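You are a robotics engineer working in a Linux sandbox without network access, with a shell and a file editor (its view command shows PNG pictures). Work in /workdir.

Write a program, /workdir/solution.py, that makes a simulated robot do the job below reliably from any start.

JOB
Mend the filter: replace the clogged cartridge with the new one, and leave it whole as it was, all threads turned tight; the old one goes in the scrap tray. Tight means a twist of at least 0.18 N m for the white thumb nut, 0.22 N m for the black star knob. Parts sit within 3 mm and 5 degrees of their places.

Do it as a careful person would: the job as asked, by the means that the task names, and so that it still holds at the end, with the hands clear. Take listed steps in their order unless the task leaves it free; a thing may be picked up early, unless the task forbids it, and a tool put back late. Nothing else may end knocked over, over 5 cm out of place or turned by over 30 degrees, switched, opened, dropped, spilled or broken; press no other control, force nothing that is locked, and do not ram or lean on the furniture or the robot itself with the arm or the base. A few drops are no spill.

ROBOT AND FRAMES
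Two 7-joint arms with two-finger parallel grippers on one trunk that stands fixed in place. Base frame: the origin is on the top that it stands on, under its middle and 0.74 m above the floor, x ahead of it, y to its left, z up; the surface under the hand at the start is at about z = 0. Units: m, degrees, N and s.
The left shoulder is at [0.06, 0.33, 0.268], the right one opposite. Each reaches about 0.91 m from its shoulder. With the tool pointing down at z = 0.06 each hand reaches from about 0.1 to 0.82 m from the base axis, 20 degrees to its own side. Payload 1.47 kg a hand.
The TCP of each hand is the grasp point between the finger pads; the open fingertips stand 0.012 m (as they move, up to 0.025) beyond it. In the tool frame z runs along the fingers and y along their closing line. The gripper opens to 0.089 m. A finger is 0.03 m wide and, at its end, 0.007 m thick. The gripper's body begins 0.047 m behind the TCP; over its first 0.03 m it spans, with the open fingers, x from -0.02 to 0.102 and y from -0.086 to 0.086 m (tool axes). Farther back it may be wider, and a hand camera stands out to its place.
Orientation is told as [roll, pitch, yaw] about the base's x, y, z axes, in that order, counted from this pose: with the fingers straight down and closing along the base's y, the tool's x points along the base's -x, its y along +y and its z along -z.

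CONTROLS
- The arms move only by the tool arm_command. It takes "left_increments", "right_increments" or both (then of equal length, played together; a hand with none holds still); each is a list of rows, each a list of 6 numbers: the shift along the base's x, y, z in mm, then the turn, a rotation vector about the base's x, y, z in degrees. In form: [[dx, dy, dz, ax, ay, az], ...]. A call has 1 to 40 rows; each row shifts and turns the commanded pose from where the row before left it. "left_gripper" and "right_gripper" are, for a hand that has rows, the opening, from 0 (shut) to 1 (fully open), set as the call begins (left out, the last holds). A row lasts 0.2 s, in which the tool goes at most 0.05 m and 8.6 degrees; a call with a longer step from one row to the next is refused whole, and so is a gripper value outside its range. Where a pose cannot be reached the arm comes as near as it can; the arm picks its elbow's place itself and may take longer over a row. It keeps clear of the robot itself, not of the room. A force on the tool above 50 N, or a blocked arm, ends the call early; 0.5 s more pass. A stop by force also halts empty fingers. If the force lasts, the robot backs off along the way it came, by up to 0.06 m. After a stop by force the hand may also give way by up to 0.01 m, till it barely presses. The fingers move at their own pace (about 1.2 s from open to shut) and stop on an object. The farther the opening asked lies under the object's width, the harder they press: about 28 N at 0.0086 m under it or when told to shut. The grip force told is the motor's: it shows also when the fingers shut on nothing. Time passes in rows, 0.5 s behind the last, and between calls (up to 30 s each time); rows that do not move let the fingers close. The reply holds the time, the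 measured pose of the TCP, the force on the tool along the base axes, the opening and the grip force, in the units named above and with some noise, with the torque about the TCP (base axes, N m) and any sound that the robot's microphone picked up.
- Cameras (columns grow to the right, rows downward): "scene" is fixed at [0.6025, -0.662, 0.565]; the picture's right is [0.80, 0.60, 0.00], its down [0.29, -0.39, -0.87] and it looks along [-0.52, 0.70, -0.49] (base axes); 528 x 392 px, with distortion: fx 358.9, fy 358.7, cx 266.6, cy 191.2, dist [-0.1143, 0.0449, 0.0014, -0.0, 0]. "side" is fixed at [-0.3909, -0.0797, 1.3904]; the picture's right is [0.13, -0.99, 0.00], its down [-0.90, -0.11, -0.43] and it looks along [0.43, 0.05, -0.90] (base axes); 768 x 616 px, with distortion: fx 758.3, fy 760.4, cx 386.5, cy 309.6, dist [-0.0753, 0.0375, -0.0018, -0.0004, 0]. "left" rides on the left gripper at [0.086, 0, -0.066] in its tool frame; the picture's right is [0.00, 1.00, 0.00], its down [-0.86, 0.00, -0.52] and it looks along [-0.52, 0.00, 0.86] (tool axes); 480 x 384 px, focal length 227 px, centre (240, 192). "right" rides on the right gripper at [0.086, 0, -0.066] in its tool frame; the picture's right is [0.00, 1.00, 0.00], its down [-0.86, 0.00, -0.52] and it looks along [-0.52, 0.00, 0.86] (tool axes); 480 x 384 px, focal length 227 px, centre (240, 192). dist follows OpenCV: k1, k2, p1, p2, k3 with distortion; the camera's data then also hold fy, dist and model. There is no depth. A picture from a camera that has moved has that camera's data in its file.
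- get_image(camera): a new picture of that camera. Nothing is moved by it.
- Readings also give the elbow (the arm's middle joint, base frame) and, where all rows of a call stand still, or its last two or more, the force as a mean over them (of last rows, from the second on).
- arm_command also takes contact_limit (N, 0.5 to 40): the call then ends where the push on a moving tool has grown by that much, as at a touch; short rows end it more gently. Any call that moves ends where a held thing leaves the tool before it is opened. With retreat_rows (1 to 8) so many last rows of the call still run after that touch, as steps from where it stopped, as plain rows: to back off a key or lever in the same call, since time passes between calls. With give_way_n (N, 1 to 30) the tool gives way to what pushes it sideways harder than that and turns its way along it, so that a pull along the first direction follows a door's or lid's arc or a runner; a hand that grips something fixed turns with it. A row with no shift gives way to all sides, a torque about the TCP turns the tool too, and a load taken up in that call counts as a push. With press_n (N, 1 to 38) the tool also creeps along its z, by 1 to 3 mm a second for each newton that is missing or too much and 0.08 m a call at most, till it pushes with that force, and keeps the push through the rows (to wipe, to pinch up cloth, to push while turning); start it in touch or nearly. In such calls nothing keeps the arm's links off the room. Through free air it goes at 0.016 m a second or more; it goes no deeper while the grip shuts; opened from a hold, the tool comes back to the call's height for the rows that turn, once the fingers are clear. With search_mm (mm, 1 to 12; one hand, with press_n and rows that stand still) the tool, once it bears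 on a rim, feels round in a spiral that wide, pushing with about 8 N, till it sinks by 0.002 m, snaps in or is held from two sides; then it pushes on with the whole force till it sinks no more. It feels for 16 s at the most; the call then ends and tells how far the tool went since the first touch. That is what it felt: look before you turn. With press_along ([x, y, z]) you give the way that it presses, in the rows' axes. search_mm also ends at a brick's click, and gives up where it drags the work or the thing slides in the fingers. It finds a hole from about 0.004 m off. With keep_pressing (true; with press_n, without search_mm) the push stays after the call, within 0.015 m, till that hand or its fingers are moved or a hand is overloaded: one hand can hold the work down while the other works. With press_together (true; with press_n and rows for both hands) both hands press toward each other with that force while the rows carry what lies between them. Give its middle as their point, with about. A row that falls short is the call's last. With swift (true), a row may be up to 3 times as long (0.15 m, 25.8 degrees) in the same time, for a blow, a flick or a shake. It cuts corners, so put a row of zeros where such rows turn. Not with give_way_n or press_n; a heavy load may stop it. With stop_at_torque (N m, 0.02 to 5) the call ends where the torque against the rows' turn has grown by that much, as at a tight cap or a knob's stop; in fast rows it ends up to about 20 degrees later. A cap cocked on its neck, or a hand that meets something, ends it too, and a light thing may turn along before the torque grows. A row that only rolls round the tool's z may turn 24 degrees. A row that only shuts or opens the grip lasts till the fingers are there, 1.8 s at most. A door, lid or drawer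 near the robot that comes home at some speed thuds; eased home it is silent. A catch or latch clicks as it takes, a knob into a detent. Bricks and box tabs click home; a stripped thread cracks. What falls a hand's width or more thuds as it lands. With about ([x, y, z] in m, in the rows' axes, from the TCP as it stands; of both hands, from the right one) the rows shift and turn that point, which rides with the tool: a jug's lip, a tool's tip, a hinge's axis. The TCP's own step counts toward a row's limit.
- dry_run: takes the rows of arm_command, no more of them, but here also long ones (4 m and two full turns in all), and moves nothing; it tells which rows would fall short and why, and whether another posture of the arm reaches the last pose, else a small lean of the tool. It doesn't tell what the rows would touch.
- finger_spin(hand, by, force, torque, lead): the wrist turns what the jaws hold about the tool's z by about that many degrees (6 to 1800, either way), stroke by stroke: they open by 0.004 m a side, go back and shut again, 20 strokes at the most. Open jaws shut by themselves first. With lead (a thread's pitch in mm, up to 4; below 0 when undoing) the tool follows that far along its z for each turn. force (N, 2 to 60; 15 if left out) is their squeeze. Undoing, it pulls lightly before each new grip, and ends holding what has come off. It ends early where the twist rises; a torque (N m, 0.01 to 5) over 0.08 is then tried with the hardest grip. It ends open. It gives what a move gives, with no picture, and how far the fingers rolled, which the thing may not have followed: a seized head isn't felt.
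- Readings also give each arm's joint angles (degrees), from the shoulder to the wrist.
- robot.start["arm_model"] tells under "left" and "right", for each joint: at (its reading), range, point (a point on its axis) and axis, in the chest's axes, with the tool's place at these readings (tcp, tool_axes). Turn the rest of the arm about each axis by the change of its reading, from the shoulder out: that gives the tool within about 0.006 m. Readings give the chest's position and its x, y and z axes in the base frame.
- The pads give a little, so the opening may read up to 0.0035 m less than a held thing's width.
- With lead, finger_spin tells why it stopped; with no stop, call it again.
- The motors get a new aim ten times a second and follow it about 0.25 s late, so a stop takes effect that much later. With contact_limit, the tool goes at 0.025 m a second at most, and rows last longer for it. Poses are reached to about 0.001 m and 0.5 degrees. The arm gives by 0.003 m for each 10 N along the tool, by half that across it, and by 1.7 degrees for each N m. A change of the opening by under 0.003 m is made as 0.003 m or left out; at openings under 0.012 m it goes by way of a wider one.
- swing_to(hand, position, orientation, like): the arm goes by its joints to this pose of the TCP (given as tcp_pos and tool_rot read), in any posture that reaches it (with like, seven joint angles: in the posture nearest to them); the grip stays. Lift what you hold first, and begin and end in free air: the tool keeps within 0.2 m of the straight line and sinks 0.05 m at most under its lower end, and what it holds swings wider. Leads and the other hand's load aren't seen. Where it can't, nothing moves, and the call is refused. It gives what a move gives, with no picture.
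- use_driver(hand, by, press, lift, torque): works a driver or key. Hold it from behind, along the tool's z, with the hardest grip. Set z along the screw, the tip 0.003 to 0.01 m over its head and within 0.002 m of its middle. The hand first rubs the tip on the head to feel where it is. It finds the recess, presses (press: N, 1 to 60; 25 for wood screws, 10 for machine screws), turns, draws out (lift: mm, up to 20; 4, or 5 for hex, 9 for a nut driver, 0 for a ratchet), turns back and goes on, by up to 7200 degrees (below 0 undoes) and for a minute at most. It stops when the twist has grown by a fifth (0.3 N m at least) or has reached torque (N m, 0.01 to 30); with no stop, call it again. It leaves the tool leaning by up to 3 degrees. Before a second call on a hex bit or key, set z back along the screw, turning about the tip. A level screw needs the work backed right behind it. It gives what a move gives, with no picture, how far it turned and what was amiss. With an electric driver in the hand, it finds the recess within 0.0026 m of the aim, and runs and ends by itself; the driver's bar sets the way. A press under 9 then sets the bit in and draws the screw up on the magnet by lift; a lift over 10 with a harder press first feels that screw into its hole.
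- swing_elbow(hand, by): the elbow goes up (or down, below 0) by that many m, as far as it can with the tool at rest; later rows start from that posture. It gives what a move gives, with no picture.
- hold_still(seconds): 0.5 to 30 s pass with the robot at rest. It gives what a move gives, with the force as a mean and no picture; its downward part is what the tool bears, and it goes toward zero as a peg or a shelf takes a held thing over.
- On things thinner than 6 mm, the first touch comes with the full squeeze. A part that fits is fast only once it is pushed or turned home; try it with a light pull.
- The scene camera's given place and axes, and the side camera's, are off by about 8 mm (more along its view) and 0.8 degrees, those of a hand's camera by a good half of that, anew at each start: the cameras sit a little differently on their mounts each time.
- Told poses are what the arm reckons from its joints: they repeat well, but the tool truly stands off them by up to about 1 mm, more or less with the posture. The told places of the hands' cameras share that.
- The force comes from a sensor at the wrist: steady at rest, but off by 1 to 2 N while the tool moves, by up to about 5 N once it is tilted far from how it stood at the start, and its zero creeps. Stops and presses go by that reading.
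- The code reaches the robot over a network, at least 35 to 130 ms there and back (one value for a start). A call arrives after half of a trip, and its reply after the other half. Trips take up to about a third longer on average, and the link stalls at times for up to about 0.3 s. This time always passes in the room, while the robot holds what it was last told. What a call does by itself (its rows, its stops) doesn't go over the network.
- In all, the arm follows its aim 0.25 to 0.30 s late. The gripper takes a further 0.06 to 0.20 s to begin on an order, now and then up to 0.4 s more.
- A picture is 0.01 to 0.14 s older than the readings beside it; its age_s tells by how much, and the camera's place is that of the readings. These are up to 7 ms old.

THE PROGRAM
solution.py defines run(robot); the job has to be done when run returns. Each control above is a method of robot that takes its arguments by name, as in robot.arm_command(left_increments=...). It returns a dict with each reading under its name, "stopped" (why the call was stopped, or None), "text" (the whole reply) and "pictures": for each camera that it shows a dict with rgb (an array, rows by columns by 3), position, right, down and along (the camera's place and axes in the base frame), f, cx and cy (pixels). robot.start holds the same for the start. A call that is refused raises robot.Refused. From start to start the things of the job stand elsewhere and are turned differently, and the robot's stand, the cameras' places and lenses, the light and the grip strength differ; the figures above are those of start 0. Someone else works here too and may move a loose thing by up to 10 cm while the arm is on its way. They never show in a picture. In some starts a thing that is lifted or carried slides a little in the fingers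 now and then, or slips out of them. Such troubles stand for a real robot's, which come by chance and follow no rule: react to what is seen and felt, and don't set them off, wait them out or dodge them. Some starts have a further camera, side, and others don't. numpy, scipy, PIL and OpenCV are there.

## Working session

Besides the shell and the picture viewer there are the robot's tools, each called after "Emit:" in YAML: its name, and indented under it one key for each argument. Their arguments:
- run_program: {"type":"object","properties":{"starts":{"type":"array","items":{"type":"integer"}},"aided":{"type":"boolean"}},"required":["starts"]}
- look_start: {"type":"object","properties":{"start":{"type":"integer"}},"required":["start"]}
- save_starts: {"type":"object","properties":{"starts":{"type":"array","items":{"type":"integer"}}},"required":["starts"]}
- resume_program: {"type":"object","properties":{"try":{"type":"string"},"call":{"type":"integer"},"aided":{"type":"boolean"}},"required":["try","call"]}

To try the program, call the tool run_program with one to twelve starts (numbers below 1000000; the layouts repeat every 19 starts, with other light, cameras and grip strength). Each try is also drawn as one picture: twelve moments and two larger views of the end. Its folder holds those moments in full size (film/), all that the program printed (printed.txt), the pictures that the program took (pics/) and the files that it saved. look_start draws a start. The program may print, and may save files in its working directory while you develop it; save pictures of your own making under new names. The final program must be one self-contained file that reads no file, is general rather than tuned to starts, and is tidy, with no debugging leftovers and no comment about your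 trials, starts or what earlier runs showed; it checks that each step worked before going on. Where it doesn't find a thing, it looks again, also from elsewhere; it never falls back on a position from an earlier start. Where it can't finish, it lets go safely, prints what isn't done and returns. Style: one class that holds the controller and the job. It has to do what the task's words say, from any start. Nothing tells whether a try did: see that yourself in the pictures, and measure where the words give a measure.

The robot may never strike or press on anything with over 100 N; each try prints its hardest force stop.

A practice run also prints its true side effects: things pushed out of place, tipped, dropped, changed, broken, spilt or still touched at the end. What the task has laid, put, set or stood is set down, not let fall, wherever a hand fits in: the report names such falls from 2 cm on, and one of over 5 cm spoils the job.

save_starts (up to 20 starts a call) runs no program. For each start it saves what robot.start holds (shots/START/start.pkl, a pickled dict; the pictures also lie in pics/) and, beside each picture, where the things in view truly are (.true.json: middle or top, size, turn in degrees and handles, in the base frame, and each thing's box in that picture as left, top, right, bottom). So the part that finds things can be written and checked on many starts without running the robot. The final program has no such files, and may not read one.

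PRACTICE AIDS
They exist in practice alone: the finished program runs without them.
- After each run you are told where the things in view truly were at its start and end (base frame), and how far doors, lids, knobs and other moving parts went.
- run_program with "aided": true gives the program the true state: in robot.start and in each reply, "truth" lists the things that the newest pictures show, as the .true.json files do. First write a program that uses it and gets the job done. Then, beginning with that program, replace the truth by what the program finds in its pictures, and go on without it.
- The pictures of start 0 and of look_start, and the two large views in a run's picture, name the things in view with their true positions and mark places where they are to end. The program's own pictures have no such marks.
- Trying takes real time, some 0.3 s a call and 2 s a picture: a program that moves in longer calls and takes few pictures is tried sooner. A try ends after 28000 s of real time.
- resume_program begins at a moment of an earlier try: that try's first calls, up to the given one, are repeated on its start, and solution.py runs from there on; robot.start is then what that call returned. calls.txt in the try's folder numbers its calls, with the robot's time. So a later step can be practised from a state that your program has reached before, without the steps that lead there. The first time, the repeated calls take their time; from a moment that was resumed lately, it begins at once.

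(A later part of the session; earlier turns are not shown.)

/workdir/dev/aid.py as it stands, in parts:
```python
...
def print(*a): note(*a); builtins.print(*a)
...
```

Emit:
run_program:
  starts: [201,202,203,204,205,206,207,208,209,210,211,212]

```text
start 201: the program ran to its end; ended at 1173 s after 284 calls; force stops 0; side effects: none; picture: runs/060_start201/film.png
truly, at the start (base frame, m): cartridge middle [0.271, -0.145, 0.03], turned -101.0 degrees; clear filter bell middle [0.22, -0.03, 0.091], turned -90.0 degrees; white thumb nut middle [0.22, -0.03, 0.104], turned -90.0 degrees; black star knob middle [0.22, -0.03, 0.161], turned -90.0 degrees; clogged cartridge middle [0.22, -0.03, 0.064], turned -90.0 degrees; filter scrap top [0.24, 0.305, 0.004], turned -90.0 degrees; leaflet middle [0.504, -0.178, 0.133], turned -103.0 degrees; scrap tray middle [0.24, 0.305, 0.015], turned -90.0 degrees
truly, at the end (base frame, m): cartridge middle [0.22, -0.03, 0.064], turned -111.0 degrees; clear filter bell middle [0.22, -0.031, 0.091], turned -89.0 degrees; white thumb nut middle [0.22, -0.03, 0.104], turned -104.0 degrees; black star knob middle [0.22, -0.03, 0.161], turned 53.0 degrees; clogged cartridge middle [0.246, 0.314, 0.034], turned -70.0 degrees; filter scrap top [0.24, 0.305, 0.004], turned -90.0 degrees

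start 202: the program ran to its end; ended at 1179 s after 306 calls; force stops 0; side effects: none; picture: runs/060_start202/film.png
truly, at the start (base frame, m): cartridge middle [0.282, -0.193, 0.03], turned -70.0 degrees; clear filter bell middle [0.22, -0.03, 0.091], turned -90.0 degrees; white thumb nut middle [0.22, -0.03, 0.104], turned -90.0 degrees; black star knob middle [0.22, -0.03, 0.161], turned -90.0 degrees; clogged cartridge middle [0.22, -0.03, 0.064], turned -90.0 degrees; filter scrap top [0.24, 0.305, 0.004], turned -90.0 degrees; leaflet middle [0.459, -0.321, 0.133], turned -97.0 degrees; scrap tray middle [0.24, 0.305, 0.015], turned -90.0 degrees
truly, at the end (base frame, m): cartridge middle [0.22, -0.03, 0.064], turned 160.0 degrees; clear filter bell middle [0.22, -0.031, 0.091], turned -90.0 degrees; white thumb nut middle [0.22, -0.03, 0.104], turned 48.0 degrees; black star knob middle [0.22, -0.03, 0.161], turned 51.0 degrees; clogged cartridge middle [0.247, 0.31, 0.034], turned -59.0 degrees; filter scrap top [0.24, 0.305, 0.004], turned -90.0 degrees

start 203: the program ran to its end; ended at 1194 s after 276 calls; force stops 0; side effects: none; picture: runs/060_start203/film.png
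truly, at the start (base frame, m): cartridge middle [0.358, -0.32, 0.03], turned -16.0 degrees; clear filter bell middle [0.247, -0.078, 0.091], turned -45.0 degrees; white thumb nut middle [0.247, -0.078, 0.104], turned -45.0 degrees; black star knob middle [0.247, -0.078, 0.161], turned -45.0 degrees; clogged cartridge middle [0.247, -0.078, 0.064], turned -45.0 degrees; filter scrap top [0.025, 0.173, 0.004], turned -45.0 degrees; leaflet middle [0.565, -0.059, 0.133], turned -61.0 degrees
truly, at the end (base frame, m): cartridge middle [0.248, -0.078, 0.064], turned -126.0 degrees; clear filter bell middle [0.247, -0.077, 0.091], turned -75.0 degrees; white thumb nut middle [0.247, -0.078, 0.104], turned -16.0 degrees; black star knob middle [0.247, -0.078, 0.161], turned 95.0 degrees; clogged cartridge middle [0.028, 0.17, 0.034], turned -45.0 degrees; filter scrap top [0.025, 0.173, 0.004], turned -45.0 degrees

start 204: the program ran to its end; ended at 1152 s after 269 calls; force stops 0; side effects: none; picture: runs/060_start204/film.png
truly, at the start (base frame, m): cartridge middle [0.142, -0.152, 0.03], turned 112.0 degrees; clear filter bell middle [0.22, -0.03, 0.091], turned -90.0 degrees; white thumb nut middle [0.22, -0.03, 0.104], turned -90.0 degrees; black star knob middle [0.22, -0.03, 0.161], turned -90.0 degrees; clogged cartridge middle [0.22, -0.03, 0.064], turned -90.0 degrees; filter scrap top [0.24, 0.305, 0.004], turned -90.0 degrees; leaflet middle [0.488, -0.201, 0.133], turned -90.0 degrees; scrap tray middle [0.24, 0.305, 0.015], turned -90.0 degrees
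truly, at the end (base frame, m): cartridge middle [0.22, -0.03, 0.064], turned 23.0 degrees; clear filter bell middle [0.221, -0.03, 0.091], turned -86.0 degrees; white thumb nut middle [0.22, -0.03, 0.104], turned 73.0 degrees; black star knob middle [0.22, -0.03, 0.161], turned 45.0 degrees; clogged cartridge middle [0.245, 0.299, 0.034], turned -30.0 degrees; filter scrap top [0.24, 0.305, 0.004], turned -90.0 degrees

start 205: the program ran to its end; ended at 1160 s after 279 calls; force stops 0; side effects: none; picture: runs/060_start205/film.png
truly, at the start (base frame, m): cartridge middle [0.285, -0.182, 0.03], turned -16.0 degrees; clear filter bell middle [0.22, -0.03, 0.091], turned -90.0 degrees; white thumb nut middle [0.22, -0.03, 0.104], turned -90.0 degrees; black star knob middle [0.22, -0.03, 0.161], turned -90.0 degrees; clogged cartridge middle [0.22, -0.03, 0.064], turned -90.0 degrees; filter scrap top [0.24, 0.305, 0.004], turned -90.0 degrees; leaflet middle [0.445, -0.264, 0.133], turned -94.0 degrees
truly, at the end (base frame, m): cartridge middle [0.22, -0.031, 0.064], turned -145.0 degrees; clear filter bell middle [0.22, -0.031, 0.091], turned -90.0 degrees; white thumb nut middle [0.22, -0.03, 0.104], turned 72.0 degrees; black star knob middle [0.22, -0.03, 0.161], turned 55.0 degrees; clogged cartridge middle [0.242, 0.303, 0.034], turned -70.0 degrees; filter scrap top [0.24, 0.305, 0.004], turned -90.0 degrees

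start 206: the program ran to its end; ended at 1204 s after 282 calls; force stops 0; side effects: none; picture: runs/060_start206/film.png
truly, at the start (base frame, m): cartridge middle [0.371, -0.173, 0.03], turned 163.0 degrees; clear filter bell middle [0.247, -0.078, 0.091], turned -45.0 degrees; white thumb nut middle [0.247, -0.078, 0.104], turned -45.0 degrees; black star knob middle [0.247, -0.078, 0.161], turned -45.0 degrees; clogged cartridge middle [0.247, -0.078, 0.064], turned -45.0 degrees; filter scrap top [0.025, 0.173, 0.004], turned -45.0 degrees; leaflet middle [0.468, 0.04, 0.133], turned -46.0 degrees
truly, at the end (base frame, m): cartridge middle [0.247, -0.078, 0.064], turned 103.0 degrees; clear filter bell middle [0.248, -0.077, 0.091], turned -54.0 degrees; white thumb nut middle [0.247, -0.078, 0.104], turned 4.0 degrees; black star knob middle [0.247, -0.078, 0.161], turned -50.0 degrees; clogged cartridge middle [0.031, 0.178, 0.034], turned -34.0 degrees; filter scrap top [0.025, 0.173, 0.004], turned -45.0 degrees

start 207: the program ran to its end; ended at 1192 s after 288 calls; force stops 0; side effects: none; picture: runs/060_start207/film.png
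truly, at the start (base frame, m): cartridge middle [0.138, -0.198, 0.03], turned -174.0 degrees; clear filter bell middle [0.22, 0.02, 0.091], turned -90.0 degrees; white thumb nut middle [0.22, 0.02, 0.104], turned -90.0 degrees; black star knob middle [0.22, 0.02, 0.161], turned -90.0 degrees; clogged cartridge middle [0.22, 0.02, 0.064], turned -90.0 degrees; filter scrap top [0.24, 0.355, 0.004], turned -90.0 degrees; leaflet middle [0.436, -0.232, 0.133], turned -103.0 degrees; scrap tray middle [0.24, 0.355, 0.015], turned -90.0 degrees
truly, at the end (base frame, m): cartridge middle [0.221, 0.02, 0.064], turned 66.0 degrees; clear filter bell middle [0.22, 0.019, 0.091], turned -84.0 degrees; white thumb nut middle [0.22, 0.02, 0.104], turned 82.0 degrees; black star knob middle [0.22, 0.02, 0.161], turned 64.0 degrees; clogged cartridge middle [0.245, 0.358, 0.034], turned -15.0 degrees; filter scrap top [0.24, 0.355, 0.004], turned -90.0 degrees

start 208: the program ran to its end; ended at 1168 s after 314 calls; force stops 0; side effects: none; picture: runs/060_start208/film.png
truly, at the start (base frame, m): cartridge middle [0.137, -0.179, 0.03], turned 76.0 degrees; clear filter bell middle [0.22, -0.03, 0.091], turned -90.0 degrees; white thumb nut middle [0.22, -0.03, 0.104], turned -90.0 degrees; black star knob middle [0.22, -0.03, 0.161], turned -90.0 degrees; clogged cartridge middle [0.22, -0.03, 0.064], turned -90.0 degrees; filter scrap top [0.24, 0.305, 0.004], turned -90.0 degrees; leaflet middle [0.426, -0.335, 0.133], turned -91.0 degrees
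truly, at the end (base frame, m): cartridge middle [0.22, -0.03, 0.064], turned -34.0 degrees; clear filter bell middle [0.221, -0.031, 0.091], turned -89.0 degrees; white thumb nut middle [0.22, -0.03, 0.104], turned -81.0 degrees; black star knob middle [0.22, -0.03, 0.161], turned 60.0 degrees; clogged cartridge middle [0.246, 0.303, 0.034], turned -30.0 degrees; filter scrap top [0.24, 0.305, 0.004], turned -90.0 degrees

start 209: the program ran to its end; ended at 1140 s after 279 calls; force stops 0; side effects: none; picture: runs/060_start209/film.png
truly, at the start (base frame, m): cartridge middle [0.094, -0.097, 0.03], turned -177.0 degrees; clear filter bell middle [0.22, -0.03, 0.091], turned -90.0 degrees; white thumb nut middle [0.22, -0.03, 0.104], turned -90.0 degrees; black star knob middle [0.22, -0.03, 0.161], turned -90.0 degrees; clogged cartridge middle [0.22, -0.03, 0.064], turned -90.0 degrees; filter scrap top [0.24, 0.305, 0.004], turned -90.0 degrees; leaflet middle [0.468, -0.165, 0.133], turned -90.0 degrees; scrap tray middle [0.24, 0.305, 0.015], turned -90.0 degrees
truly, at the end (base frame, m): cartridge middle [0.22, -0.03, 0.064], turned 123.0 degrees; clear filter bell middle [0.22, -0.03, 0.091], turned -89.0 degrees; white thumb nut middle [0.22, -0.03, 0.104], turned 62.0 degrees; black star knob middle [0.22, -0.03, 0.161], turned 54.0 degrees; clogged cartridge middle [0.242, 0.309, 0.034], turned -30.0 degrees; filter scrap top [0.24, 0.305, 0.004], turned -90.0 degrees

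start 210: the program ran to its end; ended at 1137 s after 276 calls; force stops 0; side effects: none; picture: runs/060_start210/film.png
truly, at the start (base frame, m): cartridge middle [0.256, -0.177, 0.03], turned 70.0 degrees; clear filter bell middle [0.22, -0.03, 0.091], turned -90.0 degrees; white thumb nut middle [0.22, -0.03, 0.104], turned -90.0 degrees; black star knob middle [0.22, -0.03, 0.161], turned -90.0 degrees; clogged cartridge middle [0.22, -0.03, 0.064], turned -90.0 degrees; filter scrap top [0.24, 0.305, 0.004], turned -90.0 degrees; leaflet middle [0.481, -0.262, 0.133], turned -86.0 degrees; scrap tray middle [0.24, 0.305, 0.015], turned -90.0 degrees
truly, at the end (base frame, m): cartridge middle [0.22, -0.031, 0.064], turned 40.0 degrees; clear filter bell middle [0.221, -0.03, 0.091], turned -89.0 degrees; white thumb nut middle [0.22, -0.03, 0.104], turned 77.0 degrees; black star knob middle [0.22, -0.03, 0.161], turned 56.0 degrees; clogged cartridge middle [0.243, 0.307, 0.034], turned -70.0 degrees; filter scrap top [0.24, 0.305, 0.004], turned -90.0 degrees

start 211: the program ran to its end; ended at 1208 s after 307 calls; force stops 0; side effects: none; picture: runs/060_start211/film.png
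truly, at the start (base frame, m): cartridge middle [0.238, -0.319, 0.03], turned 156.0 degrees; clear filter bell middle [0.22, -0.03, 0.091], turned -90.0 degrees; white thumb nut middle [0.22, -0.03, 0.104], turned -90.0 degrees; black star knob middle [0.22, -0.03, 0.161], turned -90.0 degrees; clogged cartridge middle [0.22, -0.03, 0.064], turned -90.0 degrees; filter scrap top [0.24, 0.305, 0.004], turned -90.0 degrees; leaflet middle [0.47, -0.115, 0.133], turned -94.0 degrees; scrap tray middle [0.24, 0.305, 0.015], turned -90.0 degrees
truly, at the end (base frame, m): cartridge middle [0.22, -0.031, 0.064], turned 56.0 degrees; clear filter bell middle [0.22, -0.031, 0.091], turned -88.0 degrees; white thumb nut middle [0.22, -0.03, 0.104], turned -102.0 degrees; black star knob middle [0.22, -0.03, 0.161], turned -100.0 degrees; clogged cartridge middle [0.245, 0.307, 0.034], turned -16.0 degrees; filter scrap top [0.24, 0.305, 0.004], turned -90.0 degrees

start 212: the program ran to its end; ended at 1154 s after 297 calls; force stops 0; side effects: none; picture: runs/060_start212/film.png
truly, at the start (base frame, m): cartridge middle [0.182, -0.316, 0.03], turned 140.0 degrees; clear filter bell middle [0.22, -0.03, 0.091], turned -90.0 degrees; white thumb nut middle [0.22, -0.03, 0.104], turned -90.0 degrees; black star knob middle [0.22, -0.03, 0.161], turned -90.0 degrees; clogged cartridge middle [0.22, -0.03, 0.064], turned -90.0 degrees; filter scrap top [0.24, 0.305, 0.004], turned -90.0 degrees; leaflet middle [0.462, -0.34, 0.133], turned -108.0 degrees
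truly, at the end (base frame, m): cartridge middle [0.22, -0.03, 0.064], turned -170.0 degrees; clear filter bell middle [0.22, -0.029, 0.091], turned -36.0 degrees; white thumb nut middle [0.22, -0.03, 0.104], turned -156.0 degrees; black star knob middle [0.22, -0.03, 0.161], turned 77.0 degrees; clogged cartridge middle [0.243, 0.311, 0.034], turned -28.0 degrees; filter scrap top [0.24, 0.305, 0.004], turned -90.0 degrees
```

View /workdir/runs/060_start206/film.png

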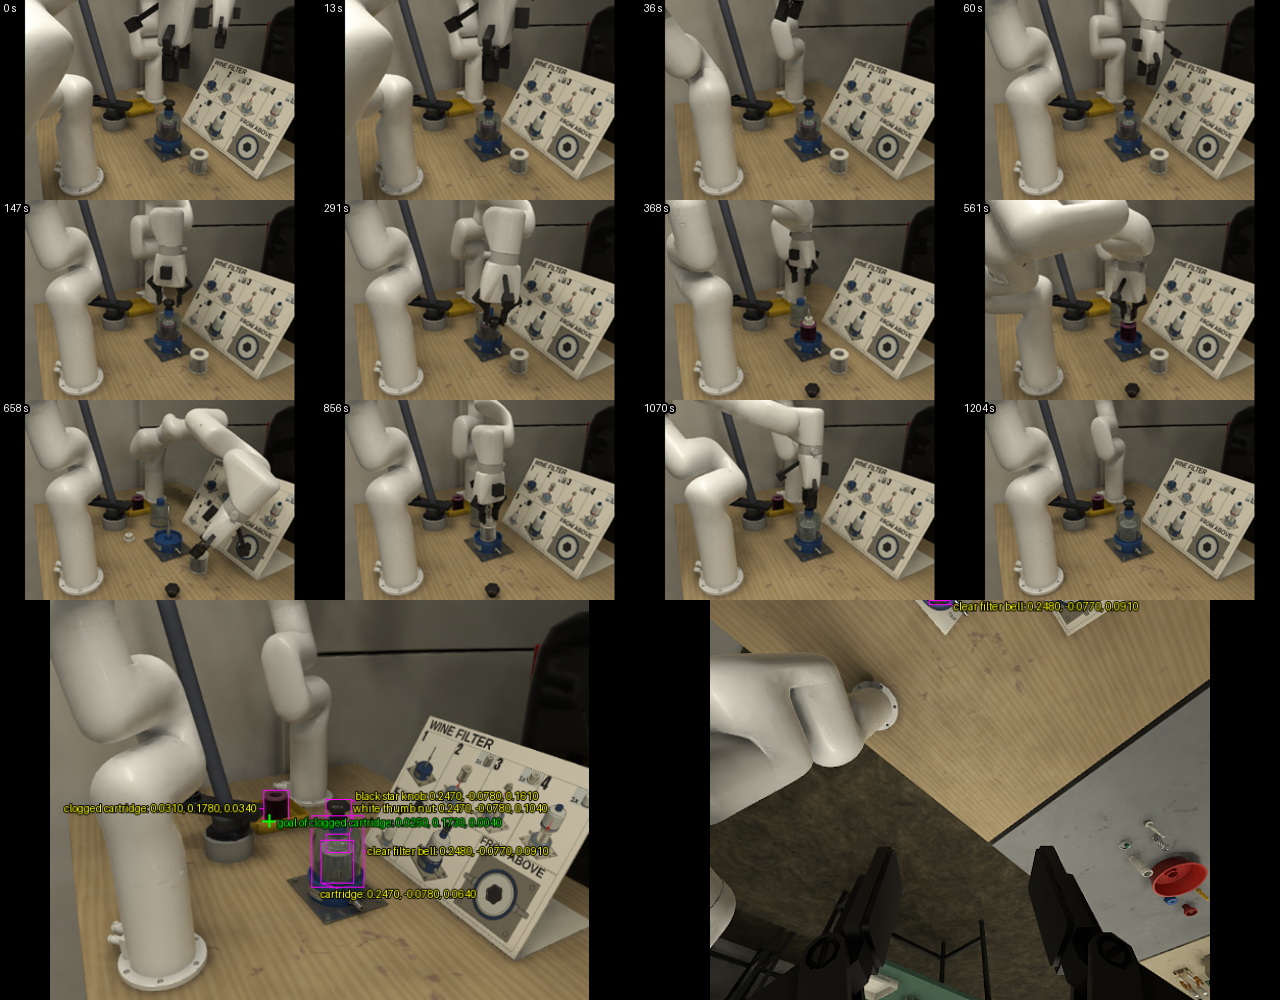

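```bash
cd /workdir; cat dev/tight.py; wc -c runs/060_*/printed.txt | tail -1; tail -32 runs/060_start206/calls.txt | tr '\n' ';'; echo; grep -n "finger_spin" runs/060_start206/calls.txt | tr '\n' ';'; ls runs/060_start206 runs/060_start206/pics | head -20
```

```text
_tighten=Dev.tighten
def tighten(self):
    _tighten(self)
    name,self.held=self.held,None; h=self.hand
    def yaw():
        r=self.robot.get_image(camera=h)
        return [t.get('yaw') for t in r.get('truth') or [] if name in t['name']][0]
    y0=yaw(); self.set_opening(0); force=float(self.read('grasp_force')); D=[]; a0=self.read('tool_rot')[2]; j=self.read('joint angles')[6]
    for i in range(56):
        self.rows([[0,0,0,0,0,1.5]]); D.append([(self.read('tool_rot')[2]-a0)%360,-self.read('moment')[2]])
    D=np.array(D); turned=(yaw()-y0)%360; D[:,0]-=D[-1,0]-turned
    run=np.median(D[-5:,1]); use=(gaussian_filter1d(D[:,1],1.5)>run+.02)&(D[:,0]>3)
    k,b=np.polyfit(D[use,0],D[use,1],1,w=1/(.03+np.linspace(.1,0,use.sum())))
    note('TIGHT',name,'grip',force,'torque',round(b,3),'slope',round(-k,4),'seat',round((run-b)/k),'run',round(run,3),'yaw',y0,'slip',round(D[0,0]-1.5,1),'j7',j)
    np.savetxt(name+'_curve.txt',D)
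    self.rows([[0,0,0,0,0,-1.5]]*28); self.rows([[0,0,0,0,0,-1.5]]*28)
    self.held=name
Dev.tighten=tighten
0 total
251 1000.9 s arm_command;252 1001.7 s arm_command;253 1003.4 s arm_command;254 1069.7 s finger_spin;255 1134.6 s finger_spin;256 1169.2 s finger_spin;257 1174.7 s arm_command;258 1175.6 s swing_elbow;259 1177.0 s arm_command;260 1177.8 s arm_command;261 1178.7 s arm_command;262 1179.5 s arm_command;263 1180.3 s arm_command;264 1181.2 s arm_command;265 1182.0 s arm_command;266 1182.8 s arm_command;267 1184.5 s arm_command;268 1185.3 s arm_command;269 1186.1 s arm_command;270 1186.9 s arm_command;271 1187.8 s arm_command;272 1189.8 s arm_command;273 1191.0 s arm_command;274 1191.1 s get_image;275 1193.2 s arm_command;276 1194.5 s swing_to;277 1196.8 s arm_command;278 1197.8 s arm_command;279 1198.8 s arm_command;280 1200.5 s arm_command;281 1202.2 s swing_to;282 1203.9 s swing_to;
36:36 146.7 s finger_spin;37:37 210.8 s finger_spin;38:38 273.2 s finger_spin;85:85 437.7 s finger_spin;86:86 500.7 s finger_spin;87:87 560.6 s finger_spin;180:180 793.0 s finger_spin;181:181 855.9 s finger_spin;182:182 890.4 s finger_spin;254:254 1069.7 s finger_spin;255:255 1134.6 s finger_spin;256:256 1169.2 s finger_spin;runs/060_start206:
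calls.txt
film
film.png
pics
printed.txt
solution.py

runs/060_start206/pics:
000_left.json
000_left.png
000_right.json
000_right.png
000_scene.json
000_scene.png
000_side.json
000_side.png
001_scene.json
001_scene.png
002_side.json
```

```bash
cd /workdir && for s in 206 209; do python3 - $s <<'EOF'
import sys
L=[l.split() for l in open(f'runs/060_start{sys.argv[1]}/calls.txt')]
sp=[i for i,l in enumerate(L) if l[3]=='finger_spin']
for last in (sp[-4],sp[-1]):
    g=next(i for i in range(last,len(L)) if L[i][3]=='get_image')
    print(sys.argv[1],[(l[0],l[3]) for l in L[g:g+8]])
EOF
done
cat > solution.py <<'EOF'
import numpy as np
def run(robot):
    r=robot.start
    h=min(('left','right'),key=lambda h:r[h+'_tcp_pos'][2]); p=np.array(r[h+'_tcp_pos'])
    name,z=('knob',.18) if p[2]>.229 else ('nut',.1265)
    cmd=lambda rows,**k:robot.arm_command(**{h+'_increments':rows},**k)
    cmd([[0]*6],**{h+'_gripper':.7})
    r=cmd([[0,0,(z-p[2])*100,0,0,0]]*10,contact_limit=6); zero=r[h+'_moment'][2]
    r=cmd([[0]*6],**{h+'_gripper':0}); a0=r[h+'_tool_rot'][2]; w=r[h+'_opening']; D=[]
    for i in range(60):
        r=cmd([[0,0,0,0,0,1.0]]); D.append(zero-r[h+'_moment'][2])
    print(name,h,p,'width',w,'undoing torque, means over 5 degrees:',np.array(D).reshape(-1,5).mean(1).round(2))
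EOF
```

```text
206 [('200', 'get_image'), ('201', 'arm_command'), ('202', 'swing_to'), ('203', 'arm_command'), ('204', 'arm_command'), ('205', 'arm_command'), ('206', 'swing_to'), ('207', 'swing_to')]
206 [('274', 'get_image'), ('275', 'arm_command'), ('276', 'swing_to'), ('277', 'arm_command'), ('278', 'arm_command'), ('279', 'arm_command'), ('280', 'arm_command'), ('281', 'swing_to')]
209 [('194', 'get_image'), ('195', 'arm_command'), ('196', 'swing_to'), ('197', 'arm_command'), ('198', 'arm_command'), ('199', 'arm_command'), ('200', 'arm_command'), ('201', 'swing_to')]
209 [('271', 'get_image'), ('272', 'arm_command'), ('273', 'swing_to'), ('274', 'arm_command'), ('275', 'arm_command'), ('276', 'arm_command'), ('277', 'arm_command'), ('278', 'swing_to')]
```

Emit:
resume_program:
  try: "060_start206"
  call: 205

```text
start 206: the program ran to its end; ended at 980 s after 63 calls; force stops 0; side effects: filter nut is still touched; picture: runs/061_start206/film.png
truly, at the start (base frame, m): cartridge middle [0.371, -0.173, 0.03], turned 163.0 degrees; clear filter bell middle [0.247, -0.078, 0.091], turned -45.0 degrees; white thumb nut middle [0.247, -0.078, 0.104], turned -45.0 degrees; black star knob middle [0.247, -0.078, 0.161], turned -45.0 degrees; clogged cartridge middle [0.247, -0.078, 0.064], turned -45.0 degrees; filter scrap top [0.025, 0.173, 0.004], turned -45.0 degrees; leaflet middle [0.468, 0.04, 0.133], turned -46.0 degrees
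truly, at the end (base frame, m): cartridge middle [0.247, -0.078, 0.064], turned 103.0 degrees; clear filter bell middle [0.172, 0.073, 0.057], turned -26.0 degrees; white thumb nut middle [0.247, -0.078, 0.104], turned 63.0 degrees; black star knob middle [0.323, -0.302, 0.014], turned -51.0 degrees; clogged cartridge middle [0.031, 0.178, 0.034], turned -34.0 degrees; filter scrap top [0.025, 0.173, 0.004], turned -45.0 degrees; leaflet middle [0.468, 0.04, 0.133], turned -46.0 degrees; scrap tray middle [0.025, 0.173, 0.015], turned -45.0 degrees
nut left [ 0.2471 -0.0781  0.2256] width 0.0273 undoing torque, means over 5 degrees: [0.33 0.3  0.24 0.18 0.14 0.11 0.07 0.02 0.01 0.02 0.02 0.02]
```

Emit:
resume_program:
  try: "060_start206"
  call: 279

```text
start 206: the program ran to its end; ended at 1247 s after 63 calls; force stops 0; side effects: filter knob is still touched; picture: runs/062_start206/film.png
truly, at the start (base frame, m): cartridge middle [0.371, -0.173, 0.03], turned 163.0 degrees; clear filter bell middle [0.247, -0.078, 0.091], turned -45.0 degrees; white thumb nut middle [0.247, -0.078, 0.104], turned -45.0 degrees; black star knob middle [0.247, -0.078, 0.161], turned -45.0 degrees; clogged cartridge middle [0.247, -0.078, 0.064], turned -45.0 degrees; filter scrap top [0.025, 0.173, 0.004], turned -45.0 degrees; leaflet middle [0.468, 0.04, 0.133], turned -46.0 degrees
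truly, at the end (base frame, m): cartridge middle [0.247, -0.078, 0.064], turned 103.0 degrees; clear filter bell middle [0.106, 0.115, 0.061], turned -28.0 degrees; white thumb nut middle [0.247, -0.078, 0.104], turned 4.0 degrees; black star knob middle [0.248, -0.078, 0.161], turned 47.0 degrees; clogged cartridge middle [0.029, 0.179, 0.034], turned -35.0 degrees; filter scrap top [0.022, 0.175, 0.004], turned -45.0 degrees; leaflet middle [0.468, 0.04, 0.133], turned -46.0 degrees; scrap tray middle [0.022, 0.175, 0.015], turned -45.0 degrees
knob right [ 0.2478 -0.0764  0.233 ] width 0.0381 undoing torque, means over 5 degrees: [0.28 0.27 0.22 0.16 0.1  0.05 0.03 0.04 0.04 0.04 0.04 0.04]
```

Emit:
resume_program:
  try: "060_start209"
  call: 199

```text
start 209: the program ran to its end; ended at 917 s after 63 calls; force stops 0; side effects: filter nut is still touched; picture: runs/063_start209/film.png
truly, at the start (base frame, m): cartridge middle [0.094, -0.097, 0.03], turned -177.0 degrees; clear filter bell middle [0.22, -0.03, 0.091], turned -90.0 degrees; white thumb nut middle [0.22, -0.03, 0.104], turned -90.0 degrees; black star knob middle [0.22, -0.03, 0.161], turned -90.0 degrees; clogged cartridge middle [0.22, -0.03, 0.064], turned -90.0 degrees; filter scrap top [0.24, 0.305, 0.004], turned -90.0 degrees; leaflet middle [0.468, -0.165, 0.133], turned -90.0 degrees; scrap tray middle [0.24, 0.305, 0.015], turned -90.0 degrees
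truly, at the end (base frame, m): cartridge middle [0.22, -0.03, 0.064], turned 123.0 degrees; clear filter bell middle [0.395, 0.171, 0.057], turned -39.0 degrees; white thumb nut middle [0.22, -0.03, 0.104], turned 123.0 degrees; black star knob middle [0.27, -0.205, 0.014], turned 71.0 degrees; clogged cartridge middle [0.242, 0.309, 0.034], turned -30.0 degrees; filter scrap top [0.24, 0.305, 0.004], turned -90.0 degrees; leaflet middle [0.468, -0.165, 0.133], turned -90.0 degrees; scrap tray middle [0.24, 0.305, 0.015], turned -90.0 degrees
nut left [ 0.2191 -0.0294  0.2251] width 0.0272 undoing torque, means over 5 degrees: [0.27 0.26 0.19 0.17 0.13 0.07 0.05 0.03 0.01 0.03 0.02 0.03]
```

Emit:
resume_program:
  try: "060_start209"
  call: 276

```text
start 209: the program ran to its end; ended at 1189 s after 63 calls; force stops 0; side effects: filter knob is still touched; picture: runs/064_start209/film.png
truly, at the start (base frame, m): cartridge middle [0.094, -0.097, 0.03], turned -177.0 degrees; clear filter bell middle [0.22, -0.03, 0.091], turned -90.0 degrees; white thumb nut middle [0.22, -0.03, 0.104], turned -90.0 degrees; black star knob middle [0.22, -0.03, 0.161], turned -90.0 degrees; clogged cartridge middle [0.22, -0.03, 0.064], turned -90.0 degrees; filter scrap top [0.24, 0.305, 0.004], turned -90.0 degrees; leaflet middle [0.468, -0.165, 0.133], turned -90.0 degrees; scrap tray middle [0.24, 0.305, 0.015], turned -90.0 degrees
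truly, at the end (base frame, m): cartridge middle [0.22, -0.03, 0.064], turned 123.0 degrees; clear filter bell middle [0.22, -0.03, 0.091], turned -89.0 degrees; white thumb nut middle [0.22, -0.03, 0.104], turned 62.0 degrees; black star knob middle [0.22, -0.03, 0.161], turned 111.0 degrees; clogged cartridge middle [0.242, 0.309, 0.034], turned -30.0 degrees; filter scrap top [0.24, 0.305, 0.004], turned -90.0 degrees; leaflet middle [0.468, -0.165, 0.133], turned -90.0 degrees; scrap tray middle [0.24, 0.305, 0.015], turned -90.0 degrees
knob left [ 0.2193 -0.0299  0.2325] width 0.038 undoing torque, means over 5 degrees: [0.21 0.25 0.2  0.21 0.18 0.16 0.14 0.1  0.07 0.04 0.03 0.03]
```

```bash
cd /workdir && python3 - <<'EOF'
for s in (208,207):
    L=[l.split() for l in open(f'runs/060_start{s}/calls.txt')]
    sp=[i for i,l in enumerate(L) if l[3]=='finger_spin']
    g=next(i for i in range(sp[-1],len(L)) if L[i][3]=='get_image'); print(s,L[g+5],L[g+6], 'proof steps',g-sp[-1]-6)
import glob
for d in sorted(glob.glob('runs/060_*')):
    L=[l.split() for l in open(d+'/calls.txt')]
    sp=[i for i,l in enumerate(L) if l[3]=='finger_spin']
    print(d[-3:],len(sp),[next(i for i in range(k,len(L)) if L[i][3]=='get_image')-k-6 for k in (sp[-4],sp[-1])],end='; ')
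EOF
cat > solution.py <<'EOF'
import numpy as np
def run(robot):
    r=robot.start
    h=min(('left','right'),key=lambda h:r[h+'_tcp_pos'][2]); p=np.array(r[h+'_tcp_pos'])
    cmd=lambda rows,**k:robot.arm_command(**{h+'_increments':rows},**k)
    def yaw(): return [t['yaw'] for t in robot.get_image(camera=h)['truth'] if 'knob' in t['name']][0]
    cmd([[0]*6],**{h+'_gripper':.7}); y0=yaw()
    r=cmd([[0,0,(.18-p[2])*100,0,0,0]]*10,contact_limit=6); zero=r[h+'_moment'][2]
    r=cmd([[0]*6],**{h+'_gripper':0}); out=[(0,(yaw()-y0+180)%360-180,round(zero-r[h+'_moment'][2],2))]
    for k in range(14):
        D=[zero-cmd([[0,0,0,0,0,1.0]])[h+'_moment'][2] for i in range(5)]
        out.append((5*k+5,(yaw()-y0+180)%360-180,round(float(np.mean(D)),2)))
    print('hand, knob, torque',out)
EOF
```

```text
208 ['311', '1163.0', 's', 'arm_command'] ['312', '1164.6', 's', 'arm_command'] proof steps 12
207 ['285', '1186.4', 's', 'arm_command'] ['286', '1188.0', 's', 'arm_command'] proof steps 12
201 13 [28, 12]; 202 12 [12, 12]; 203 12 [12, 12]; 204 12 [12, 12]; 205 12 [12, 12]; 206 12 [12, 12]; 207 12 [12, 12]; 208 12 [28, 12]; 209 12 [15, 12]; 210 12 [12, 12]; 211 12 [12, 12]; 212 12 [12, 12]; 
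```

Emit:
resume_program:
  try: "060_start209"
  call: 276
  aided: true

```text
start 209: the program ran to its end; ended at 1199 s after 89 calls; force stops 0; side effects: filter knob is still touched; picture: runs/065_start209/film.png
truly, at the start (base frame, m): cartridge middle [0.094, -0.097, 0.03], turned -177.0 degrees; clear filter bell middle [0.22, -0.03, 0.091], turned -90.0 degrees; white thumb nut middle [0.22, -0.03, 0.104], turned -90.0 degrees; black star knob middle [0.22, -0.03, 0.161], turned -90.0 degrees; clogged cartridge middle [0.22, -0.03, 0.064], turned -90.0 degrees; filter scrap top [0.24, 0.305, 0.004], turned -90.0 degrees; leaflet middle [0.468, -0.165, 0.133], turned -90.0 degrees; scrap tray middle [0.24, 0.305, 0.015], turned -90.0 degrees
truly, at the end (base frame, m): cartridge middle [0.22, -0.03, 0.064], turned 123.0 degrees; clear filter bell middle [0.22, -0.03, 0.091], turned -89.0 degrees; white thumb nut middle [0.22, -0.03, 0.104], turned 62.0 degrees; black star knob middle [0.22, -0.03, 0.161], turned 122.0 degrees; clogged cartridge middle [0.242, 0.309, 0.034], turned -30.0 degrees; filter scrap top [0.24, 0.305, 0.004], turned -90.0 degrees; leaflet middle [0.468, -0.165, 0.133], turned -90.0 degrees; scrap tray middle [0.24, 0.305, 0.015], turned -90.0 degrees
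hand, knob, torque [(0, 0.0, -0.03), (5, 4.0, 0.28), (10, 8.0, 0.15), (15, 13.0, 0.15), (20, 18.0, 0.26), (25, 22.0, 0.19), (30, 27.0, 0.15), (35, 33.0, 0.14), (40, 38.0, 0.11), (45, 43.0, 0.08), (50, 48.0, 0.05), (55, 53.0, 0.04), (60, 58.0, 0.03), (65, 63.0, 0.04), (70, 68.0, 0.03)]
```

```bash
cd /workdir && cat solution.py | head -60 && cmp dev/core.py dev/core_k.py && wc -l dev/core.py
```

```text
import numpy as np
def run(robot):
    r=robot.start
    h=min(('left','right'),key=lambda h:r[h+'_tcp_pos'][2]); p=np.array(r[h+'_tcp_pos'])
    cmd=lambda rows,**k:robot.arm_command(**{h+'_increments':rows},**k)
    def yaw(): return [t['yaw'] for t in robot.get_image(camera=h)['truth'] if 'knob' in t['name']][0]
    cmd([[0]*6],**{h+'_gripper':.7}); y0=yaw()
    r=cmd([[0,0,(.18-p[2])*100,0,0,0]]*10,contact_limit=6); zero=r[h+'_moment'][2]
    r=cmd([[0]*6],**{h+'_gripper':0}); out=[(0,(yaw()-y0+180)%360-180,round(zero-r[h+'_moment'][2],2))]
    for k in range(14):
        D=[zero-cmd([[0,0,0,0,0,1.0]])[h+'_moment'][2] for i in range(5)]
        out.append((5*k+5,(yaw()-y0+180)%360-180,round(float(np.mean(D)),2)))
    print('hand, knob, torque',out)
1280 dev/core.py
```

```bash
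cd /workdir && ls runs | tail -25 && tail -15 runs/060_start208/calls.txt | cut -c1-220
```

```text
059_start117
059_start118
059_start119
059_start120
059_start121
059_start122
059_start123
059_start124
060_start201
060_start202
060_start203
060_start204
060_start205
060_start206
060_start207
060_start208
060_start209
060_start210
060_start211
060_start212
061_start206
062_start206
063_start209
064_start209
065_start209
300 1151.1 s arm_command
301 1151.8 s arm_command
302 1152.6 s arm_command
303 1153.4 s arm_command
304 1154.8 s arm_command
305 1155.9 s arm_command
306 1156.0 s get_image
307 1157.5 s arm_command
308 1158.9 s swing_to
309 1161.1 s arm_command
310 1162.1 s arm_command
311 1163.0 s arm_command
312 1164.6 s arm_command
313 1166.4 s swing_to
314 1168.0 s swing_to
```

Emit:
resume_program:
  try: "060_start208"
  call: 311
  aided: true

```text
start 208: the program ran to its end; ended at 1224 s after 89 calls; force stops 0; side effects: filter knob is still touched; picture: runs/066_start208/film.png
truly, at the start (base frame, m): cartridge middle [0.137, -0.179, 0.03], turned 76.0 degrees; clear filter bell middle [0.22, -0.03, 0.091], turned -90.0 degrees; white thumb nut middle [0.22, -0.03, 0.104], turned -90.0 degrees; black star knob middle [0.22, -0.03, 0.161], turned -90.0 degrees; clogged cartridge middle [0.22, -0.03, 0.064], turned -90.0 degrees; filter scrap top [0.24, 0.305, 0.004], turned -90.0 degrees; leaflet middle [0.426, -0.335, 0.133], turned -91.0 degrees
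truly, at the end (base frame, m): cartridge middle [0.22, -0.03, 0.064], turned -34.0 degrees; clear filter bell middle [0.221, -0.031, 0.091], turned -89.0 degrees; white thumb nut middle [0.22, -0.03, 0.104], turned -81.0 degrees; black star knob middle [0.22, -0.03, 0.161], turned 132.0 degrees; clogged cartridge middle [0.246, 0.303, 0.034], turned -30.0 degrees; filter scrap top [0.24, 0.305, 0.004], turned -90.0 degrees; leaflet middle [0.426, -0.335, 0.133], turned -91.0 degrees; scrap tray middle [0.24, 0.305, 0.015], turned -90.0 degrees
hand, knob, torque [(0, 0.0, -0.11), (5, 5.0, 0.2), (10, 10.0, 0.24), (15, 15.0, 0.24), (20, 20.0, 0.18), (25, 25.0, 0.2), (30, 31.0, 0.15), (35, 36.0, 0.12), (40, 41.0, 0.08), (45, 46.0, 0.05), (50, 51.0, 0.04), (55, 56.0, 0.04), (60, 62.0, 0.03), (65, 67.0, 0.03), (70, 72.0, 0.03)]
```

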